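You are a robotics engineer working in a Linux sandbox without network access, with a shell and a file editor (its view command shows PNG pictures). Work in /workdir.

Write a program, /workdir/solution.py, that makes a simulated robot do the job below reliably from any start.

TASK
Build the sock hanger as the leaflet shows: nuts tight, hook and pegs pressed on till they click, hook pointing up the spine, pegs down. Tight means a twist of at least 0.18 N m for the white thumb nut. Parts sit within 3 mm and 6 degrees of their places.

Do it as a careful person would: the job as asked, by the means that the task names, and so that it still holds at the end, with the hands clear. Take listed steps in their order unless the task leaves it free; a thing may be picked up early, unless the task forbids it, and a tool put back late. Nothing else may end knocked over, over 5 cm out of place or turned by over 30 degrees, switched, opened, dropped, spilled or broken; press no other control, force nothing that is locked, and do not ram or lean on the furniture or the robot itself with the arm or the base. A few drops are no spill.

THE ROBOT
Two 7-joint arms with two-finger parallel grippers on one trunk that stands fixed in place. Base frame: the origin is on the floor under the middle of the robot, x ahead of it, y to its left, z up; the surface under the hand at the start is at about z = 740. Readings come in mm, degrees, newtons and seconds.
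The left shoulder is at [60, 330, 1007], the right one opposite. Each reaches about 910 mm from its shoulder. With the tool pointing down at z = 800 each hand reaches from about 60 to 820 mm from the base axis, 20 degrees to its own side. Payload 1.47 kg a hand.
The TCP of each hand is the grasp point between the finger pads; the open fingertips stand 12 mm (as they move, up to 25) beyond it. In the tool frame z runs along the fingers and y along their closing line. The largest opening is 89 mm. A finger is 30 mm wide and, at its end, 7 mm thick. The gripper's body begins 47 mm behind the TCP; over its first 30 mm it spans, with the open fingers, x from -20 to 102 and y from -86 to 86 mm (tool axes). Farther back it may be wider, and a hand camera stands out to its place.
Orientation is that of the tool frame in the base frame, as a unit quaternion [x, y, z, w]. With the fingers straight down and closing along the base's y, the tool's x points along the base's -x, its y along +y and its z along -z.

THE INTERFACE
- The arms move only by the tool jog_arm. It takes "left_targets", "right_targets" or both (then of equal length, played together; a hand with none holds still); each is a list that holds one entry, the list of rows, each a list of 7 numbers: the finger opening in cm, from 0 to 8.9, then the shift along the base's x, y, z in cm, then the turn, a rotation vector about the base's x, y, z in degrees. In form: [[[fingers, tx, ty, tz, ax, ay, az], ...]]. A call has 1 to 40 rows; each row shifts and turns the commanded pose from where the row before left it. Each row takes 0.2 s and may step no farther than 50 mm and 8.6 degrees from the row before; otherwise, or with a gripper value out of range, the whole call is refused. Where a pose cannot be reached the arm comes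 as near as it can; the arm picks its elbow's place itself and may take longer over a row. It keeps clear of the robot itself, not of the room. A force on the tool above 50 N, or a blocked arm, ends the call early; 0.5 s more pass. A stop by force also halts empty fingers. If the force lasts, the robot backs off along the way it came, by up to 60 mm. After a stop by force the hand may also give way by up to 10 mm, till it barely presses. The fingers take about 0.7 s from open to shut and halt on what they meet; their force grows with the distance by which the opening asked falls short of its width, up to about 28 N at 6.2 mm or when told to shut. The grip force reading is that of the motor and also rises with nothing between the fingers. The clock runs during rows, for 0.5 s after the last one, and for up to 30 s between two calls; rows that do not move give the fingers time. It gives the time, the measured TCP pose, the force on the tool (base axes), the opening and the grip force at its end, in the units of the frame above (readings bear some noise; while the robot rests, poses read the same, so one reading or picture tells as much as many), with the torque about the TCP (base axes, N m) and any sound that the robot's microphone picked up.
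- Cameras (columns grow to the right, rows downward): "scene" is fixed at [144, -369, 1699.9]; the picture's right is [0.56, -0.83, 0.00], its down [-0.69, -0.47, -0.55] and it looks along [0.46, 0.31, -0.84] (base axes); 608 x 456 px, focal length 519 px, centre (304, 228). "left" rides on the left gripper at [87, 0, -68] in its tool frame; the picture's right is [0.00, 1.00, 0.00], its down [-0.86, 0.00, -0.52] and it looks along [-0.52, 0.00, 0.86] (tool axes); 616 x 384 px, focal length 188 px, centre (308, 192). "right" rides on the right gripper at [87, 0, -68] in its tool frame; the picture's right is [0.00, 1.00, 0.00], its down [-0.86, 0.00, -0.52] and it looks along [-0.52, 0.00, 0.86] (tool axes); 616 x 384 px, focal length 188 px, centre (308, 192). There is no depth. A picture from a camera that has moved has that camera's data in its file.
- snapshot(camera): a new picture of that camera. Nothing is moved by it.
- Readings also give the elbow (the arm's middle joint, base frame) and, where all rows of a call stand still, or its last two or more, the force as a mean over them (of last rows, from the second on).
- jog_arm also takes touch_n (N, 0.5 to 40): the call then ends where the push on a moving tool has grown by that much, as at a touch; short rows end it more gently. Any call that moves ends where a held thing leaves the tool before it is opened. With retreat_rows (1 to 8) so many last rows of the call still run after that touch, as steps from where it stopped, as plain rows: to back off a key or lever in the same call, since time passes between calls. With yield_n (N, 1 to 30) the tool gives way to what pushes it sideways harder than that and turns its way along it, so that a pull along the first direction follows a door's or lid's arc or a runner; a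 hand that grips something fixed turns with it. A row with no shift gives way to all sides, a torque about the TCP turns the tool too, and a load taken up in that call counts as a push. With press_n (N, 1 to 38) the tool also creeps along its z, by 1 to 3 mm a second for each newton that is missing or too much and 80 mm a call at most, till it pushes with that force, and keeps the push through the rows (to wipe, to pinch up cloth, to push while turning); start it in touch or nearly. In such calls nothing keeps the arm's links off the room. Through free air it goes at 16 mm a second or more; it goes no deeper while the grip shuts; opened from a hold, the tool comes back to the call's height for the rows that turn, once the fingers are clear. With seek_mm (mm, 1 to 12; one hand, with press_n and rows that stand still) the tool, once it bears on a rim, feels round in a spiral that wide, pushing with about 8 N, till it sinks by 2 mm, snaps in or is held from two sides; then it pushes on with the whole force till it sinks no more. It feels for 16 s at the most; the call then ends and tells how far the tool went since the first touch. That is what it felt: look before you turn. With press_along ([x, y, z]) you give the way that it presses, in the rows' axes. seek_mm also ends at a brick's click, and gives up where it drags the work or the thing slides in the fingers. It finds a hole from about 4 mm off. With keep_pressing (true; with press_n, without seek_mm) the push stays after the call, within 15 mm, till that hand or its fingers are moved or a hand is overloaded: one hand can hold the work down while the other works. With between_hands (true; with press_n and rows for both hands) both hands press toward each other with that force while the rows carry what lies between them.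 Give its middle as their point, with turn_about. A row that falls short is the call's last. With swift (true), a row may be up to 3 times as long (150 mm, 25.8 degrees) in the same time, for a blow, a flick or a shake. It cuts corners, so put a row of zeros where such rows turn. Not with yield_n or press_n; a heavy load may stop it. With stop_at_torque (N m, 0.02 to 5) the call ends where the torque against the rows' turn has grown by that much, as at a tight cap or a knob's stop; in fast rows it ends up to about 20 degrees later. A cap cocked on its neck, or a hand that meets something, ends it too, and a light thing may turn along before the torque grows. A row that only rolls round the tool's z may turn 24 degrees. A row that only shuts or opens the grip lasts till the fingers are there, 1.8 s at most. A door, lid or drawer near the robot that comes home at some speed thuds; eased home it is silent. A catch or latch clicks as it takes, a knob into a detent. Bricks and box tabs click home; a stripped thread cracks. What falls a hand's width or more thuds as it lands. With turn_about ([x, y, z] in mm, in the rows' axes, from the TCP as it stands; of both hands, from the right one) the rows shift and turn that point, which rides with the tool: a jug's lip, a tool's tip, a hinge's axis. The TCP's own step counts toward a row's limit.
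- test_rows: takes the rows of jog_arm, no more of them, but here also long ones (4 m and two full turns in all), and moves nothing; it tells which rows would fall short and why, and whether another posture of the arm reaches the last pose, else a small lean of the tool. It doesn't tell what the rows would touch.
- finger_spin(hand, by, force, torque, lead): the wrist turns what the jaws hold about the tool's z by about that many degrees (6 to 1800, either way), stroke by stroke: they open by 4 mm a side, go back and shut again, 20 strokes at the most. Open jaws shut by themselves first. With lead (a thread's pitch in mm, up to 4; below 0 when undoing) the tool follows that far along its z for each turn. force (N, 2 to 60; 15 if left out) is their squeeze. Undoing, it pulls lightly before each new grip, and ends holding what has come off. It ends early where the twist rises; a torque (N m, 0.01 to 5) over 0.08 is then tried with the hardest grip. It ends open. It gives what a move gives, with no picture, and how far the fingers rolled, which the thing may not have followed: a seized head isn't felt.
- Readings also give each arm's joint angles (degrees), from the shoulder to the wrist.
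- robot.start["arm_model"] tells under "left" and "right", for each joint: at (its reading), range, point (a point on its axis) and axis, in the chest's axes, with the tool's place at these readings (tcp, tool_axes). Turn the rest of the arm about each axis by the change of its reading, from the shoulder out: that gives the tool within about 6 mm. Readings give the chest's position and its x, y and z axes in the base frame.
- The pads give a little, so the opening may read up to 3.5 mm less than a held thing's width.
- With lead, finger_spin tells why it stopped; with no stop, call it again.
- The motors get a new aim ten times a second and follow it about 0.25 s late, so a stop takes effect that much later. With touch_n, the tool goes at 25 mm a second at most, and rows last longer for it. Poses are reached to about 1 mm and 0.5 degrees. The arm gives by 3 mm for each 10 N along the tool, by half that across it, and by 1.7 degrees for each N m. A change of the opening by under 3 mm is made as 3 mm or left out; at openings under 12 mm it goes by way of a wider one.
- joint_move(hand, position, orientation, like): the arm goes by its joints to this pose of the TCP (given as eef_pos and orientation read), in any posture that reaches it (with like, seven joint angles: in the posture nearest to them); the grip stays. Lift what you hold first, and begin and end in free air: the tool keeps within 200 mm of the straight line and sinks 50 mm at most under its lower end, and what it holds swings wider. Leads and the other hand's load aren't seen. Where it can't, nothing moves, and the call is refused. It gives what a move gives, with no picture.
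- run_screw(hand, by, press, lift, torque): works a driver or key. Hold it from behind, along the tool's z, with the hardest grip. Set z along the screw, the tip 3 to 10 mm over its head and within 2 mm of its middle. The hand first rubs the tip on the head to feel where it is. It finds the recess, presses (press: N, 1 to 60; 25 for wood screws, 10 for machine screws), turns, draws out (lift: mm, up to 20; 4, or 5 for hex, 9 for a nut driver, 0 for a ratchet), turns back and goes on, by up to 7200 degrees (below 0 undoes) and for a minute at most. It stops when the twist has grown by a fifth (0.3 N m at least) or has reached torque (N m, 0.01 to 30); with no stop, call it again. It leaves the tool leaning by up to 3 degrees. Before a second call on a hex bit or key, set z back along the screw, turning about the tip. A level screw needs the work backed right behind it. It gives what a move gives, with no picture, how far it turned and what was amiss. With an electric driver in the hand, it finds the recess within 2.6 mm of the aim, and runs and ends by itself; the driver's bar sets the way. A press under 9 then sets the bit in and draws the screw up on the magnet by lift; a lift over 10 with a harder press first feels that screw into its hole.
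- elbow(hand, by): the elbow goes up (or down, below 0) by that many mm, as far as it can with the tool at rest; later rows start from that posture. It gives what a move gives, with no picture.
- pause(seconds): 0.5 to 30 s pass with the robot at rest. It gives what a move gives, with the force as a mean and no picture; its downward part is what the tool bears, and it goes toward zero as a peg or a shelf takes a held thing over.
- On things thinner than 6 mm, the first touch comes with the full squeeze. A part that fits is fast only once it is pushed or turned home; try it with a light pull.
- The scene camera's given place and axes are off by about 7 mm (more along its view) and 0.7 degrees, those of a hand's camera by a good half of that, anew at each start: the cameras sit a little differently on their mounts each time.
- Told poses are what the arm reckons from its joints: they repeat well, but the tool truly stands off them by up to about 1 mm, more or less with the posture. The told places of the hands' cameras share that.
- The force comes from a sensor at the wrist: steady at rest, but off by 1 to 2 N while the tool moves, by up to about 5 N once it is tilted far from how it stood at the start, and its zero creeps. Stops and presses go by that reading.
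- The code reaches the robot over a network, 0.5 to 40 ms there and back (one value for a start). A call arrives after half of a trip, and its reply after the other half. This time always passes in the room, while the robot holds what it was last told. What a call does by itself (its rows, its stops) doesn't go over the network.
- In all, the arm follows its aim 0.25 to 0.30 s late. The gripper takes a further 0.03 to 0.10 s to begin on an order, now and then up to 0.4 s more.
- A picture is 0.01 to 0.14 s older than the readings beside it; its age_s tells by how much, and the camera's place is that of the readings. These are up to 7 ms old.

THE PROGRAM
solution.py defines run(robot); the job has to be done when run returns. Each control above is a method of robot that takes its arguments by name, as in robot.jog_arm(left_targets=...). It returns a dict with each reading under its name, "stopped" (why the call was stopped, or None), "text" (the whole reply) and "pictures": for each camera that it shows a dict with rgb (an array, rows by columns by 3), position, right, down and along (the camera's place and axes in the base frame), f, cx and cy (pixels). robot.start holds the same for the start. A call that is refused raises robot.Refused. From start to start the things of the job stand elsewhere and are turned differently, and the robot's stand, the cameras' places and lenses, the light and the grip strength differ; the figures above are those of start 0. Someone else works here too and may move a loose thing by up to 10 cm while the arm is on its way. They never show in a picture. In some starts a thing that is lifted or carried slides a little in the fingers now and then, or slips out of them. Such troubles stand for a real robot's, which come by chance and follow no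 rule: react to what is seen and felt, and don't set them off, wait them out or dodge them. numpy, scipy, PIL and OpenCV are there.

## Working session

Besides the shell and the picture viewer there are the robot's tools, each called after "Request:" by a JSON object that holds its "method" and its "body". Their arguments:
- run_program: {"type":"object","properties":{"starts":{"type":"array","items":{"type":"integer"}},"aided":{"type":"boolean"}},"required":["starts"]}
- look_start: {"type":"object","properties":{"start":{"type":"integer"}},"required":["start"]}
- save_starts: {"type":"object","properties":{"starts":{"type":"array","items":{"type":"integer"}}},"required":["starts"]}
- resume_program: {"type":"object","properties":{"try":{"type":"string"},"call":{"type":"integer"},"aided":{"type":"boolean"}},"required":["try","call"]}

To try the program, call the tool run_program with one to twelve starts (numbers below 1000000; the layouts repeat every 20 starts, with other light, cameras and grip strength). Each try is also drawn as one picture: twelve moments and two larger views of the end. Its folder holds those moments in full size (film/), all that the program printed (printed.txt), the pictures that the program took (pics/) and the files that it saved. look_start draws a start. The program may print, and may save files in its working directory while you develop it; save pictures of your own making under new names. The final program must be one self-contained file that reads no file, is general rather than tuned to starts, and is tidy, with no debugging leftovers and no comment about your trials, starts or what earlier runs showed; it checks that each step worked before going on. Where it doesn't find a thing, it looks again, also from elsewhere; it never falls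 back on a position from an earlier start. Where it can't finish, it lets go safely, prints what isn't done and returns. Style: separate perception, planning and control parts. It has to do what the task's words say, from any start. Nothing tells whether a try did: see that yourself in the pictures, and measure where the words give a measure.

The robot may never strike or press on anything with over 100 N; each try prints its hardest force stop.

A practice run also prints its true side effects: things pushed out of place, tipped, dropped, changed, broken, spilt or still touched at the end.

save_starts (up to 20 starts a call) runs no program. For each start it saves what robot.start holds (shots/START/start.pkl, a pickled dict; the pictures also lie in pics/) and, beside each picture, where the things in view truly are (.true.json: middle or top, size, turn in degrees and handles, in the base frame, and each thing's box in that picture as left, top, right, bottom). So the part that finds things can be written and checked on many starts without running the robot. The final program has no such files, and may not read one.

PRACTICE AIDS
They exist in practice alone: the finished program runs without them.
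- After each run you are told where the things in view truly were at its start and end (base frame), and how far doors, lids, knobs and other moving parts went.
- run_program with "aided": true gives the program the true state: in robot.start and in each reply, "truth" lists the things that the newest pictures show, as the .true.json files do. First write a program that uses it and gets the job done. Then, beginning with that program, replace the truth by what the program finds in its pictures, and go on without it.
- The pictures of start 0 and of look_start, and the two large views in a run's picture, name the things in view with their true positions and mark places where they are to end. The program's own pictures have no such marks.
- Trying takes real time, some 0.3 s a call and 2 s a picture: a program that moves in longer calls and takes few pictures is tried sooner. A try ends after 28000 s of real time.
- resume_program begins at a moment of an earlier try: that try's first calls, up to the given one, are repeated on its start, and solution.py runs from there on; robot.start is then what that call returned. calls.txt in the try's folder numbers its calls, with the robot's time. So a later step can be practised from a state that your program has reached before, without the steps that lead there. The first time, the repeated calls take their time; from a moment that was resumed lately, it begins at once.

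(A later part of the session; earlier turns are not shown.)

```bash
cd /workdir; sed -n 1,340p src/30_perception.py
```

```text
# ======================================================================================================
# Perception: pictures and the fitting of models to them
# ======================================================================================================

Matches = namedtuple('Matches', 'points pixels normals offset strength length gradient')

# How far a fit may shift (mm) and turn (rad) a part: one that lies on known ground, one that may be tilted,
# the assembly as a hand's camera sees it, and, in tool axes, a part between the fingers.
LYING = (50, 50, 0.01, 1e-4, 1e-4, 1)
ANYHOW = (50, 50, 6, 0.4, 0.4, 1)
UNCALIBRATED = (50, 50, 5, 0.015, 0.015, 1)
ANCHORED = (50, 50, 0.7, 0.003, 0.003, 1)
IN_HAND = (4, 1, 0.7, 0.005, 0.05, 0.03)
SURE = 0.4                      # the share of a part's edges that has to be found for its pose to be trusted
WIDE_SEARCH, NARROW_SEARCH = (5, 4, 3, 2, 1.5, 1.5), (3, 2, 1.5, 1.5)


def square(size):
    return np.ones((size, size), np.uint8)


def fill(mask, corners, value):
    cv2.fillConvexPoly(mask, cv2.convexHull(np.round(corners * 8).clip(-1e5, 1e5).astype(np.int32)), value, shift=3)


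def sample(image, pixels, interpolation=cv2.INTER_LINEAR, border=cv2.BORDER_CONSTANT):
    return cv2.remap(image, pixels.astype(np.float32), None, interpolation, borderMode=border)


def without_colour_cast(rgb):
    r, g, b = cv2.split(cv2.GaussianBlur(rgb, (0, 0), 0.7))
    total = r + g + b + 20
    grey = (np.abs(r + b - 2 * g) < 0.08 * total) & (np.abs(r - b) < 0.07 * total) & (total > 140) & (total < 700)
    if grey.sum() < 500:
        return rgb
    cast = np.median(rgb[grey] / total[grey, None], axis=0)
    return rgb * (cast.mean() / cast)


class Picture:
    """A hand camera's picture: its colour classes and the signals in which the parts' edges show."""

    def __init__(self, shot, mount, fingers):
        self.focal, self.centre = shot['f'], np.array([shot['cx'], shot['cy']]) - 0.5
        u, _, vt = np.linalg.svd(np.c_[shot['right'], shot['down'], shot['along']])
        self.told = pose_of(shot['position'], u @ vt)
        self.pose = self.told @ twisted(mount)
        self.clear = np.zeros(shot['rgb'].shape[:2], np.uint8)
        self.clear[2:int(self.centre[1] + 0.69 * self.focal), 2:-2] = 1      # the gripper's body fills the rest
        self.clear = self.behind(fingers).clear

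        rgb = without_colour_cast(shot['rgb'].astype(np.float32))
        r, g, b = cv2.split(rgb)
        magenta = 4 * (r + b - 2 * g) / (cv2.GaussianBlur(r + g + b, (0, 0), 3) + 30)
        self.signals = {'pink': magenta, 'teal': -magenta, 'white': np.log(b + 12), 'shade': np.log(rgb.mean(2) + 12)}

        r, g, b = cv2.split(cv2.GaussianBlur(rgb, (0, 0), 0.7))
        total = r + g + b + 20
        magenta, yellow, teal = (r + b - 2 * g) / total, (r - b) / total, (g - r) / total
        ground = np.where(cv2.erode(self.clear, square(7)), b, np.median(b[self.clear > 0]))
        bright = b > 1.35 * cv2.morphologyEx(ground, cv2.MORPH_OPEN, square(65)) + 15
        classes = {'pink': magenta > 0.085, 'teal': teal > 0.055,
                   'wood': (yellow > 0.06) & (magenta < 0.04) & (magenta > -0.15),
                   'white': bright & (np.abs(magenta) < 0.05) & (np.abs(yellow) < 0.065) & (teal < 0.04)}
        self.classes = {name: cv2.morphologyEx(mask.astype(np.uint8), cv2.MORPH_OPEN, square(2))
                        for name, mask in classes.items()}

    @property
    def eye(self):
        return self.pose[:3, 3]

    def project(self, points):
        local = (points - self.eye) @ self.pose[:3, :3]
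        return self.centre + self.focal * local[..., :2] / np.maximum(local[..., 2:], 1)

    def rays(self, pixels):
        flat = (pixels - self.centre) / self.focal
        return np.concatenate([flat, np.ones_like(flat[..., :1])], -1) @ self.pose[:3, :3].T

    def ground(self, pixels, z):
        rays = self.rays(pixels)
        return self.eye + rays * (z - self.eye[2]) / np.minimum(rays[..., 2:], -1e-3)

    def blur(self, point):
        """Millimetres per pixel at a point on the bench."""
        ray = point - self.eye
        return ray @ ray / self.focal / max(-ray[2], 1)

    def is_clear(self, points):
        return sample(self.clear, self.project(points)[None], cv2.INTER_NEAREST)[0] > 0

    def silhouette(self, bodies, margin=0):
        mask = np.zeros_like(self.clear)
        for body in bodies:
            if ((body - self.eye) @ self.pose[:3, 2]).min() > 10:
                fill(mask, self.project(body), 1)
        return cv2.dilate(mask, square(2 * margin + 1))

    def behind(self, bodies):
        """This picture with all that the convex bodies hide left out."""
        rest = copy(self)
        rest.clear = self.clear & (1 - self.silhouette(bodies, margin=2))
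        return rest

    def around(self, point, radius):
        """This picture with all but a level disc round the point left out."""
        rest = copy(self)
        rest.clear = self.clear & self.silhouette([np.insert(arc(*point[:2], radius), 2, point[2], axis=1)])
        return rest

    def shows(self, part):
        return self.is_clear(part.cloud).mean()

    def cover(self, part):
        """The share of the part's silhouette that has its colour."""
        inside = (self.silhouette(part.bodies) & self.clear) > 0
        return self.classes[part.shape.colour][inside].mean() if inside.any() else 0.0

    def overlap(self, part):
        """Like `cover`, but the part's colour just outside its silhouette counts against it."""
        inside = self.silhouette(part.bodies)
        around = cv2.dilate(inside, square(2 * int(10 / self.blur(part.middle)) + 1))
        coloured = self.classes[part.shape.colour] & around
        return (inside & coloured & self.clear).sum() / (((inside | coloured) & self.clear).sum() + 1)

    def matches(self, part, reach):
        """For each edge sample of the model, the picture's edge within `reach` pixels across it."""
        shape, rotation = part.shape, part.pose[:3, :3]
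        index, side, is_outline, length = shape.edges(apply(inverse(part.pose), self.eye), rotation[2])
        points = apply(part.pose, shape.points[index])
        seen = self.is_clear(points) if len(index) else np.zeros(0, bool)
        if seen.sum() < 5:
            return None
        index, side, is_outline, length, points = (values[seen] for values in (index, side, is_outline, length, points))
        pixels = self.project(points)
        along = self.project(points + 0.1 * shape.tangent[index] @ rotation.T) - pixels
        outward = self.project(points + 0.1 * side @ rotation.T) - pixels
        normals = np.c_[-along[:, 1], along[:, 0]] / np.maximum(np.linalg.norm(along, axis=1), 1e-9)[:, None]
        normals *= np.sign((outward * normals).sum(1))[:, None]

        steps = np.arange(-reach - 1.5, reach + 1.51, 0.5)
        across = pixels[:, None] + steps[:, None] * normals[:, None]
        colour, shade = (sample(self.signals[name], across, cv2.INTER_CUBIC, cv2.BORDER_REPLICATE)
                         for name in (shape.colour, 'shade'))
        profile = np.where(is_outline[:, None], colour, shade)
        fall = (profile[:, :-4] + profile[:, 1:-3] - profile[:, 3:-1] - profile[:, 4:]) / 2
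        before, peak, after, steps = fall[:, :-2], fall[:, 1:-1], fall[:, 2:], steps[3:-3]
        merit = np.where((peak >= before) & (peak > after), peak, 0) * np.exp(-0.5 * (steps / reach) ** 2)
        best = np.arange(len(merit)), merit.argmax(1)
        bend = np.minimum(before[best] - 2 * peak[best] + after[best], -1e-6)
        offset = steps[best[1]] + np.clip(0.25 * (before[best] - after[best]) / bend, -0.25, 0.25)
        strength = np.clip((np.where(merit[best] > 0, peak[best], 0) - 0.04) / 0.2, 0, 1)

        scale = self.focal / ((points - self.eye) @ self.pose[:3, 2])
        gradient = np.c_[normals, -(normals * (pixels - self.centre)).sum(1) / self.focal] * scale[:, None]
        return Matches(points, pixels, normals, offset, strength, np.minimum(length * scale, 2),
                       gradient @ self.pose[:3, :3].T)


def fit(parts, pictures, freedom, reaches=WIDE_SEARCH, axes=np.eye(3)):
    """Moves the parts as one rigid body until their edges meet those in the pictures."""
    pivot, moved = np.mean([part.middle for part in parts], axis=0), np.zeros(6)
    turned_axes = np.kron(np.eye(2), axes)
    prior = turned_axes @ np.diag(1 / np.square(freedom)) @ turned_axes.T
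    for reach in reaches:
        normal, pull = prior.copy(), -prior @ moved
        for part, picture in product(parts, pictures):
            if found := picture.matches(part, reach):
                weight = 0.3 * found.strength * found.length / (1 + (found.offset / (0.35 * reach)) ** 2) ** 2
                jacobian = np.c_[found.gradient, np.cross(found.points - pivot, found.gradient)]
                normal += jacobian.T @ (jacobian * weight[:, None])
                pull += jacobian.T @ (weight * found.offset)
        step = np.linalg.solve(normal, pull)
        motion = nudged(shifted(*pivot), step) @ shifted(*-pivot)
        for part in parts:
            part.pose = motion @ part.pose
        pivot, moved = pivot + step[:3], moved + step


def slide_onto_colour(parts, picture, within=16.0):
    """Shifts the parts over the ground to where their silhouettes cover most of their colours; returns that share."""
    middle = np.mean([part.middle for part in parts], axis=0)
    reach = int(np.clip(within * picture.focal / np.linalg.norm(middle - picture.eye), 2, 200))
    scores, area = np.zeros((2 * reach + 1, 2 * reach + 1), np.float32), 1
    for part in parts:
        stencil = picture.silhouette(part.bodies)
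        left, top, width, height = cv2.boundingRect(stencil)
        area += int(stencil.sum())
        if width:
            colour = np.pad(np.where(picture.clear, picture.classes[part.shape.colour], 0.4), reach)
            scores += cv2.matchTemplate(colour[top:top + height + 2 * reach, left:left + width + 2 * reach].astype(np.float32),
                                        stencil[top:top + height, left:left + width].astype(np.float32), cv2.TM_CCORR)
    steps = np.indices(scores.shape)[::-1].reshape(2, -1).T - reach
    step = steps[np.argmax((scores.ravel() + 1) * (1 - 0.15 * np.linalg.norm(steps, axis=1) / reach))]
    shift = picture.ground(picture.project(middle) + step, middle[2]) - middle
    for part in parts:
        part.pose = shifted(*shift) @ part.pose
    return scores.max() / area


def slide_in_depth(part, pictures):
    """Moves the part along the first picture's line of sight to where the other pictures show it too."""
    sight = (part.middle - pictures[0].eye) / (part.middle - pictures[0].eye)[2]
    moved = [part.at(shifted(*sight * height) @ part.pose) for height in (0, 4, -4, 8, -8, 12, -12, 17)]
    part.pose = max(moved, key=lambda guess: sum(picture.overlap(guess) for picture in pictures[1:])).pose


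def agreement(parts, pictures):
    """The share of the models' visible edges that the pictures bear out."""
    found = [matches for part, picture in product(parts, pictures) if (matches := picture.matches(part, 1.5))]
    borne_out = sum((m.length * np.minimum(2 * m.strength, 1) * np.exp(-(m.offset / 0.8) ** 2)).sum() for m in found)
    return borne_out / (sum(m.length.sum() for m in found) + 20)


def ring_evidence(part, picture):
    """Above zero where a peg's spring ring cuts across the pink of its handles as it should, below where it doesn't."""
    sight = picture.eye - part.middle
    if part.kind != 'peg' or picture.blur(part.middle) > 1.3 or sight @ part.pose[:3, 2] < 0.6 * np.linalg.norm(sight):
        return 0.0
    handles = np.array([[(side * 5.3, -26.7, 11.4), (side * 4.85, -29.3, 11.4), (side * 4.4, -31.9, 11.4)]
                        for side in (-1, 1)])
    before, crossing, after = sample(picture.signals['pink'], picture.project(apply(part.pose, handles))).mean(0)
    dip = 1 - 2 * crossing / max(before + after, 0.1)
    return float(np.clip(2 * (dip - 0.12), -0.2, 0.2))


def hole_evidence(part, picture):
    """Above zero where the end of a nut that faces the camera is open or closed as it should be, else below."""
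    facing = unit(picture.eye - part.middle) @ part.pose[:3, 2]
    if part.kind != 'nut' or picture.blur(part.middle) > 1.5 or abs(facing) < 0.5:
        return 0.0
    rings = np.insert([arc(0, 0, radius, count=12) for radius in (2, 7)], 2, 18.0 * (facing > 0), axis=2)
    middle, rim = sample(picture.signals['shade'], picture.project(apply(part.pose, rings)))
    return float(np.clip(np.median(rim) - np.percentile(middle, 25) - 0.3, -0.15, 0.15) * -np.sign(facing))


def merit(part, pictures):
    marks = max((ring_evidence(part, picture) + hole_evidence(part, picture) for picture in pictures), key=abs)
    return agreement([part], pictures) + np.mean([picture.overlap(part) for picture in pictures]) + marks


def best_fit(guesses, pictures, freedom):
    for guess in guesses:
        slide_onto_colour([guess], pictures[0])
        fit([guess], pictures, freedom)
    return max(guesses, key=lambda guess: merit(guess, pictures))


def refit_held(held, tool, picture):
    """The part between the fingers, in the tool frame, as the picture shows it; None if it doesn't."""
    guesses = [held.at(tool @ shifted(x=slide) @ held.pose) for slide in (0, 5, -5, 10, -10)]
    for guess in guesses:
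        fit([guess], [picture], IN_HAND, axes=tool[:3, :3])
    best = max(guesses, key=lambda guess: agreement([guess], [picture]) + 0.05 * (guess is guesses[0]))
    return held.at(inverse(tool) @ best.pose) if agreement([best], [picture]) > 0.75 * SURE else None


@cache
def stencils(kind, cell):
    """The part's outline from above, about its middle, at yaws fine enough for a first guess."""
    shape = SHAPES[kind]
    half = int(shape.radius / cell) + 1
    found = []
    for yaw in np.linspace(0, 360, 1 if kind == 'nut' else 2 * int(shape.radius * 0.45), endpoint=False):
        stencil = np.zeros((2 * half + 1, 2 * half + 1), np.float32)
        for body in shape.bodies:
            fill(stencil, apply(turned('z', yaw), body - shape.middle)[:, :2] / cell + half, 1)
        found.append((yaw, stencil))
    return found


def explain_blob(picture, blob, kinds, bench, cell=2.5):
    """The parts, lying flat, whose outlines make up a blob of their colour."""
    z = bench.board_z + 3
    spots = picture.ground(np.argwhere(blob)[:, ::-1], z)
    margin = max(SHAPES[kind].radius for kind in kinds) + 10
    low, high = spots.min(0) - margin, spots.max(0) + margin
    x, y = np.meshgrid(np.arange(low[0], high[0], cell), np.arange(low[1], high[1], cell))
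    cells = np.dstack([x, y, np.full_like(x, z)])
    votes = sample(np.where(blob, 1, -0.7 * picture.clear).astype(np.float32), picture.project(cells))
    parts = []
    while len(parts) < 4:
        ranked = []
        for kind in kinds:
            for yaw, stencil in stencils(kind, cell):
                _, score, _, (column, row) = cv2.minMaxLoc(cv2.matchTemplate(votes, stencil, cv2.TM_CCORR))
                if score > 0.2 * stencil.sum():
                    ranked.append((score, kind, yaw, row, column, stencil))
        if not ranked:
            break
        _, kind, yaw, row, column, stencil = max(ranked, key=lambda entry: entry[0])
        size = len(stencil)
        votes[row:row + size, column:column + size][cv2.dilate(stencil, square(5)) > 0] = -0.2
        guesses = [bench.laid(kind, turned('z', yaw + flip), picture.eye, cells[row + size // 2, column + size // 2])
                   for flip in (0, 180)]
        parts.append(best_fit(guesses, [picture], LYING))
    return parts


def sightings(pictures, parts):
    """Which points of which part show where in which picture, however far off the camera's told place is."""
    found = []
    for (view, picture), (index, part) in product(enumerate(pictures), enumerate(parts)):
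        if picture.blur(part.middle) < 2.6 and picture.shows(part) > 0.45:
            guesses = [part.at(shifted(z=z) @ part.pose) for z in (-6, 0, 6)]
            fitted = best_fit(guesses, [picture], UNCALIBRATED)
            if agreement([fitted], [picture]) > 0.5:
                edges = picture.matches(fitted, 1.5)
                found.append((view, index, apply(inverse(fitted.pose), edges.points),
                              edges.pixels + edges.normals * edges.offset[:, None], edges.normals,
                              0.5 * np.sqrt(edges.strength * edges.length)))
    return found


def calibrate(pictures, parts):
    """A camera's true seat on its hand, from level parts that it saw from several sides; None if it saw too few."""
    def residuals(values):
        slacks, places = np.split(values[6:].reshape(-1, 3), [len(pictures)])
        errors = [2 * slacks.ravel(), 0.01 * places.ravel(), 0.1 * values[:3], 50 * values[3:6]]
        for view, index, points, pixels, normals, weight in seen:
            picture, (x, y, yaw) = pictures[view], places[index]
            camera = shifted(*slacks[view]) @ picture.told @ twisted(values[:6])
            local = apply(inverse(camera) @ parts[index].pose @ level(x, y, 0, yaw), points)
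            miss = picture.centre + picture.focal * local[:, :2] / local[:, 2:] - pixels
            errors.append(weight * (miss * normals).sum(1))
        return np.concatenate(errors)

    values = np.zeros(6 + 3 * len(pictures) + 3 * len(parts))
    for _ in range(2):
        seen = sightings(pictures, parts)
        sides = {(index, round(bearing(pictures[view].told[:3, 0]) / 60)) for view, index, *_ in seen}
        if len(sides) - len({index for index, _ in sides}) < 2:
            return None
        values = least_squares(residuals, values, loss='soft_l1', f_scale=0.3, x_scale='jac', max_nfev=15).x
        for picture in pictures:
            picture.pose = picture.told @ twisted(values[:6])
    return values[:6]
```

```bash
cd /workdir; sed -n 341,680p src/30_perception.py
```

```text
# ======================================================================================================
# Perception: the bench and the parts on it
# ======================================================================================================

GRID_CELL, GRID_CORNER, GRID_SIZE = 3.0, np.array([120.0, -900.0]), (600, 330)
LEAFLET_HEIGHT, LEAFLET_LEAN = 275.0, 0.45


def grid_points(z):
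    rows, columns = np.indices(GRID_SIZE)
    return np.dstack([GRID_CORNER[0] + GRID_CELL * columns, GRID_CORNER[1] + GRID_CELL * rows, np.full(GRID_SIZE, z)])


def regions(mask, least_area):
    """The outlines of a grid mask's regions in mm, the largest first."""
    outlines = cv2.findContours(mask.astype(np.uint8), cv2.RETR_EXTERNAL, cv2.CHAIN_APPROX_NONE)[0]
    outlines = [(GRID_CORNER + GRID_CELL * outline[:, 0]).astype(np.float32) for outline in outlines]
    return sorted((outline for outline in outlines if cv2.contourArea(outline) > least_area),
                  key=cv2.contourArea, reverse=True)


def side_planes(outline):
    """Upright planes (normal, offset) round an outline's convex hull, facing outward."""
    return np.insert(ConvexHull(outline).equations, 2, 0.0, axis=1)


def rectangle_planes(outline):
    """The four sides of a rectangular outline, regardless of bumps on them."""
    rough = side_planes(cv2.boxPoints(cv2.minAreaRect(outline)))
    nearest = (outline @ rough[:, :2].T + rough[:, 3]).argmax(1)
    normal = max(rough, key=lambda plane: plane[0])[:2]
    for side in np.flatnonzero(rough[:, 0] < -0.7):
        dx, dy, _, _ = cv2.fitLine(outline[nearest == side], cv2.DIST_L1, 0, 0.01, 0.001).ravel()
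        normal = np.array([dy, -dx]) * np.sign(dy)
    planes = []
    for side, plane in enumerate(rough):
        way = direction(bearing(normal) + 90 * round((bearing(plane) - bearing(normal)) / 90))
        planes.append(np.r_[way, -np.median(outline[nearest == side] @ way[:2])])
    return np.array(planes)


def outside(planes, points):
    """How far the points are outside a convex solid; below zero within it."""
    return (points @ planes[:, :3].T + planes[:, 3]).max(-1)


class Bench:
    """The wooden table, the dark board on it, and what stands in the hands' way: leaflet and side walls."""

    def __init__(self, pictures, board_z):
        self.board_z, self.table_z = board_z, board_z - BOARD_THICKNESS
        cells = grid_points(board_z)
        seen, wood = np.zeros(GRID_SIZE), np.zeros(GRID_SIZE)
        for picture in pictures:
            pixels = picture.project(cells)
            seen += sample(picture.clear, pixels, cv2.INTER_NEAREST)
            wood += sample(picture.classes['wood'] & picture.clear, pixels, cv2.INTER_NEAREST)
        is_wood = cv2.morphologyEx((wood > 0.5 * seen).astype(np.uint8), cv2.MORPH_OPEN, square(3))
        top = regions(is_wood, 20000)
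        if not top:
            raise Setback('the table is not in view')
        self.table = side_planes(np.vstack(top))
        on_table = outside(self.table, cells) < -GRID_CELL

        covered = ((wood <= 0.5 * seen) & on_table).astype(np.uint8)
        boards = regions(cv2.morphologyEx(covered, cv2.MORPH_OPEN, square(25)), 100000)
        if not boards:
            raise Setback('the board is not in view')
        self.board = rectangle_planes(boards[0])
        self.ahead = bearing(max(self.board, key=lambda plane: plane[0]))

        covered[outside(self.board, cells) < 20] = 0
        hidden = covered & cv2.dilate(cv2.erode(covered, square(11)), square(19))
        self.leaflets = [self._wedge(outline) for outline in regions(hidden, 10000)]
        self.walls = [np.r_[-normal, (np.vstack(top) @ normal[:2]).max()][None]
                      for normal in (direction(self.ahead - 90), direction(self.ahead + 90))]

    def _wedge(self, outline):
        """The space that a leaflet and its stand take up, from the foot of the region that they hide."""
        def foot(angle):
            depth = outline @ direction(angle)[:2]
            return outline[np.abs(depth - np.percentile(depth, 8)) < 4]

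        angle = max(self.ahead + np.arange(-30, 30, 0.5), key=lambda angle: len(foot(angle)))
        ways = [direction(angle + side) for side in (180, 90, -90)]
        planes = [np.r_[way, -(foot(angle) @ way[:2]).max() - 3] for way in ways]
        planes[0] += LEAFLET_LEAN * np.array([0, 0, 1, -self.table_z])
        return np.vstack([*planes, (0, 0, 1, -self.table_z - LEAFLET_HEIGHT)])

    def ground_z(self, points, margin=0.0):
        return np.where(outside(self.board, points) < margin, self.board_z, self.table_z)

    def room(self, points):
        """The least distance of the points from leaflet and walls."""
        return min(outside(planes, points).min() for planes in self.leaflets + self.walls)

    def room_for_arm(self, stance):
        """About how far the forearm's bulge stays from the walls; the elbow swings the way the wrist leans."""
        wrist = apply(stance.pose, [(0, 0, -WRIST_BEHIND), (0, 0, -1.6 * WRIST_BEHIND)])
        return min(outside(planes, wrist).min() for planes in self.walls) - FOREARM_BULGE

    def open_view(self, picture):
        """The pixels that show the table or what lies on it."""
        rows, columns = picture.clear.shape
        ends = picture.ground(np.dstack(np.meshgrid(np.arange(1.5, columns, 4), np.arange(1.5, rows, 4))), self.board_z)
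        is_open = outside(self.table, ends) < 8
        for planes, share in product(self.leaflets, np.linspace(0.2, 1, 17)):
            is_open &= outside(planes, picture.eye + share * (ends - picture.eye)) > 2
        return cv2.resize(is_open.astype(np.uint8), (columns, rows), interpolation=cv2.INTER_NEAREST) & picture.clear

    def laid(self, kind, attitude, eye, spot):
        """The part in that attitude on the ground, with its middle on the ray from `eye` through `spot`."""
        shape = SHAPES[kind]
        z = self.ground_z(spot) - apply(attitude, shape.hull - shape.middle)[:, 2].min()
        middle = eye + (spot - eye) * (z - eye[2]) / (spot[2] - eye[2])
        return Part(kind, shifted(*middle) @ attitude @ shifted(*-shape.middle))

    def bears_level(self, part):
        """Whether the part lies wholly on the table, or with its weight well on the board."""
        return (outside(self.board, apply(part.pose, part.shape.weight_at)) < -10
                or outside(self.board, part.cloud).min() > 8)

    def ways_to_lie(self, part):
        """The part as it is and, if it is near the board's edge, leaning on that edge."""
        beyond = part.cloud @ self.board[:, :3].T + self.board[:, 3]
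        if beyond.max() < 5 or beyond.max(1).min() > 8:
            return [part]
        edge = self.board[beyond.max(0).argmax()]
        lying = shifted(z=self.board_z - part.hull[:, 2].min()) @ part.pose
        hinge = np.r_[(part.middle - edge[:3] * (edge[:3] @ part.middle + edge[3]))[:2], self.board_z]
        tipping = np.cross(UP, edge[:3]) * np.arcsin(BOARD_THICKNESS / max(beyond.max(), 20))
        return [part, part.at(nudged(shifted(*hinge), np.r_[0, 0, 0, tipping]) @ shifted(*-hinge) @ lying)]


class Scene:
    """What lies where: the loose parts and those that are built in, kept up to date by every picture."""

    def __init__(self, bench):
        self.bench, self.loose, self.built = bench, [], {}
        self.play = {}      # by how much each bar is swung about its stud

    @property
    def parts(self):
        return self.loose + list(self.built.values())

    @property
    def frame(self):
        return [part for part in self.built.values() if part.kind == 'spine' or part.kind in PIN_X]

    def loose_ones(self, kind):
        return [part for part in self.loose if part.kind == kind]

    def lacks(self, kind):
        return sum(seat.kind == kind for seat in LEAFLET) > sum(part.kind == kind for part in self.parts)

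    def build_in(self, seat, pose):
        self.built[seat.name] = Part(seat.kind, pose)
        self._place_assembly(self.built['spine'].pose)

    def take_out(self, seat):
        self.loose.append(self.built.pop(seat.name))

    def update(self, picture, held=None):
        view = picture.behind(held.bodies if held else [])
        whole = view.clear
        view.clear = whole & self.bench.open_view(picture)
        self.follow_assembly(view)
        apart = {colour: self._without_built(view, colour) for colour in COLOURS}
        self.loose = [part for part in self.loose if self._still_there(part, apart[part.shape.colour])]
        if not held:
            self._find_new_parts(view, whole)

    def _place_assembly(self, spine_pose):
        for seat in LEAFLET:
            if seat.name in self.built:
                base = self.built[seat.parent].pose @ seat.place if seat.parent else spine_pose
                self.built[seat.name].pose = base @ turned('z', self.play.get(seat.name, 0))

    def _without_built(self, picture, colour):
        return picture.behind([body for part in self.built.values() if part.shape.colour == colour for body in part.bodies])

    def _bare_frame(self, picture):
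        return picture.behind([body for part in self.built.values() if part not in self.frame for body in part.bodies])

    def _frame_in(self, picture, within, swings):
        """Copies of the frame's parts, at most that far shifted and swung, as the picture shows them; else None."""
        trials, spine = [], self.built['spine'].pose
        for swing in swings:
            trial = [part.at(spine @ turned('z', swing) @ inverse(spine) @ part.pose) for part in self.frame]
            trials.append((slide_onto_colour(trial, picture, within) if within else 1, trial))
        trials = [trial for _, trial in sorted(trials, key=lambda entry: -entry[0])[:4]]
        for trial in trials:
            fit(trial, [picture], LYING)
        best = max(trials, key=lambda trial: agreement(trial, [picture]))
        cover = min(picture.cover(part) for part in best[1:] or best)
        return best if agreement(best, [picture]) > (0.7 * SURE if cover > 0.85 else SURE) and cover > 0.5 else None

    def follow_assembly(self, picture):
        frame = self.frame
        if not frame or picture.blur(frame[0].middle) > 3 or np.mean([picture.shows(part) for part in frame]) < 0.4:
            return
        bare = self._bare_frame(picture)
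        found = [self._frame_in(bare, 0, [0]), self._frame_in(bare, 20, range(-8, 9, 2))]
        found = [trial for trial in found if trial] or [self._frame_in(picture, 150, range(-60, 61, 3))]
        if found[0] is None:
            return
        spine, *bars = max(found, key=lambda trial: agreement(trial, [bare]))
        is_sharp = picture.blur(spine.middle) < 1.8
        for bar in bars:
            if is_sharp and bare.shows(bar) > 0.5:
                fit([bar], [bare], LYING, NARROW_SEARCH)
                self.play[f'{bar.kind} bar'] = np.clip(yaw_of(inverse(spine.pose) @ bar.pose), -2.5, 2.5)
        if is_sharp or np.abs(spine.hull - frame[0].hull).max() > 5:
            self._place_assembly(level(*spine.pose[:2, 3], self.bench.board_z, yaw_of(spine.pose)))

    def locate_seat(self, seat, picture):
        """The seat's pose as this very picture shows the frame round it; None if it doesn't show."""
        parent, own = self.built[seat.parent], self.built.get(seat.name)
        believed = parent.pose @ seat.place
        carriers = [copy(part) for part in (self.frame if parent.kind == 'spine' else [parent]) if part is not own]
        view = self._bare_frame(picture).behind(own.bodies if own else []).around(believed[:3, 3], 100)
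        fit(carriers, [view], ANCHORED)
        pose = carriers[0].pose @ seat.place
        return level(*pose[:2, 3], believed[2, 3], yaw_of(pose)) if agreement(carriers, [view]) > 0.75 * SURE else None

    @staticmethod
    def misfit(kind, place, picture):
        """How far, in mm and degrees, a part is off its place; without end if it doesn't show there."""
        guesses = [Part(kind, place @ turned('z', swing)) for swing in (0, 7, -7)]
        for guess in guesses:
            fit([guess], [picture], ANCHORED)
        best = max(guesses, key=lambda guess: agreement([guess], [picture]))
        if agreement([best], [picture]) < (0.6 * SURE if picture.cover(best) > 0.4 else SURE):
            return np.inf, np.inf
        return gap(best.pose[:3, 3], place[:3, 3]), abs(yaw_of(inverse(place) @ best.pose))

    def _still_there(self, part, view):
        blur, shown = view.blur(part.middle), view.shows(part)
        if shown < 0.6 or blur > 3.5:
            return True
        may_flip = not part.examined and blur < 0.8 * part.blur
        trial = best_fit(self._guesses(part, view) if may_flip else [copy(part)], [view], LYING)
        has_moved = gap(trial.middle, part.middle) > 2 + 3 * blur
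        if view.cover(trial) < 0.5 and agreement([trial], [view]) < SURE:
            return shown < 0.8 or view.cover(part) > 0.3
        if shown > 0.8 and (blur < part.blur or has_moved):
            part.pose, part.blur, part.examined = trial.pose, blur, part.examined and not has_moved
        return True

    def _guesses(self, part, picture, rolls=(0,), step=180):
        """The part where it is, rolled about its length and swung round in steps; a nut also a little aside."""
        axis = 'x' if part.kind in PIN_X else 'y'
        yaw = bearing(part.pose[:3, 0]) if axis == 'x' else yaw_of(part.pose)
        step, aside = (min(step, 90), 6) if part.kind == 'nut' else (step, 0)
        return [self.bench.laid(part.kind, turned('z', yaw + swing) @ turned(axis, roll), picture.eye,
                                part.middle + aside * direction(swing))
                for roll, swing in product(rolls, range(0, 360, step))]

    def _find_new_parts(self, view, whole):
        fringe = cv2.dilate(1 - whole, square(3)) > 0
        for colour in COLOURS:
            kinds = [kind for kind in SHAPES if SHAPES[kind].colour == colour and not self._is_used_up(kind)]
            known = [body for part in self.parts if part.shape.colour == colour for body in part.bodies]
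            fresh = view.classes[colour] & view.clear & (1 - view.silhouette(known, margin=3))
            count, labels, stats, middles = cv2.connectedComponentsWithStats(cv2.morphologyEx(fresh, cv2.MORPH_CLOSE, square(3)))
            for label in range(1, count if kinds else 0):
                blur = view.blur(view.ground(middles[label], self.bench.board_z))
                if blur > 3.5 or not 200 < stats[label, cv2.CC_STAT_AREA] * blur ** 2 < 30000:
                    continue
                blob = labels == label
                for part in explain_blob(view, blob, kinds, self.bench):
                    may_be_more = part.kind in ('short', 'nut') and (blob & fringe).any()
                    if view.shows(part) > 0.8 and not may_be_more:
                        self._admit(part, view, blur)

    def _is_used_up(self, kind):
        return all(seat.name in self.built for seat in LEAFLET if seat.kind == kind)

    def _admit(self, part, view, blur):
        if view.cover(part) < 0.5 or (part.shape.colour == 'white' and agreement([part], [view]) < 0.3):
            return
        alike = [other.cloud for other in self.parts if other.shape.colour == part.shape.colour]
        if not alike or (cKDTree(np.vstack(alike)).query(part.cloud)[0] < 5).mean() < 0.5:
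            part.blur = blur
            self.loose.append(part)

    def come_to_rest(self, part):
        """How a part that is let go just over the ground is likely to lie."""
        return self.bench.laid(part.kind, part.shape.settled(part.pose), part.middle + 1000 * UP, part.middle)

    def lies_flat(self, part, picture):
        """Whether the picture shows the part lying level and face up; if so, it is posed by it."""
        picture = self._without_built(picture, part.shape.colour)
        best = best_fit(self._guesses(part, picture, rolls=(0, 180)), [picture], LYING)
        is_flat = (max(tilt_of(best.pose), tilt_of(part.pose)) < 30 and self.bench.bears_level(best)
                   and agreement([best], [picture]) > SURE + 0.1 * (part.kind == 'nut'))
        if is_flat:
            part.pose, part.blur, part.examined = best.pose, picture.blur(best.middle), True
        return is_flat

    def _credit(self, guess, pictures):
        """The guess's merit, less what it floats or sinks and, away from the board's edge, what it is off balance."""
        afloat = abs((guess.hull[:, 2] - self.bench.ground_z(guess.hull)).min()) * self.bench.bears_level(guess)
        unsteady = angle_between(guess.shape.settled(guess.pose)[2, :3], guess.pose[2, :3]) * self.bench.bears_level(guess)
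        return merit(guess, pictures) - np.clip((afloat - 1) / 8, 0, 0.3) - min(unsteady / 100, 0.2)

    def _best_attitude(self, part, pictures):
        if part.kind in ('nut', 'hook'):
            guesses = self._guesses(part, pictures[0], (0, 45, 90, 180), step=30)
        else:
            guesses = self._guesses(part, pictures[0], (0, 30, -30, 90, -90, 180))
        guesses = [way for guess in guesses for way in self.bench.ways_to_lie(guess)]
        for guess in guesses:
            slide_onto_colour([guess], pictures[0])
            slide_in_depth(guess, pictures)
            fit([guess], pictures, ANYHOW)
        guesses = sorted(guesses, key=lambda guess: -self._credit(guess, pictures))[:5]
        for guess in guesses:
            fit([guess], pictures, ANYHOW)
        return max(guesses, key=lambda guess: self._credit(guess, pictures))

    def find_attitude(self, part, pictures):
        """Poses a part that may lean, or lie on its side or back, by pictures from several places; False if it can't."""
        pictures = [self._without_built(picture, part.shape.colour) for picture in pictures]
        best = self._best_attitude(part, pictures)
        if gap(best.middle, part.middle) > 6:
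            best = max(best, self._best_attitude(best, pictures), key=lambda guess: self._credit(guess, pictures))
        flat = best_fit(self._guesses(best, pictures[0], rolls=(0, 180)), pictures, LYING)
        is_alike = angle_between(flat.pose[:3, 2], best.pose[:3, 2]) < 25
        if self.bench.bears_level(flat) and merit(flat, pictures) > self._credit(best, pictures) - 0.2 * is_alike:
            best = flat
        part.pose, part.blur, part.examined = best.pose, min(picture.blur(best.middle) for picture in pictures), True
        return merit(best, pictures) > 0.9
```

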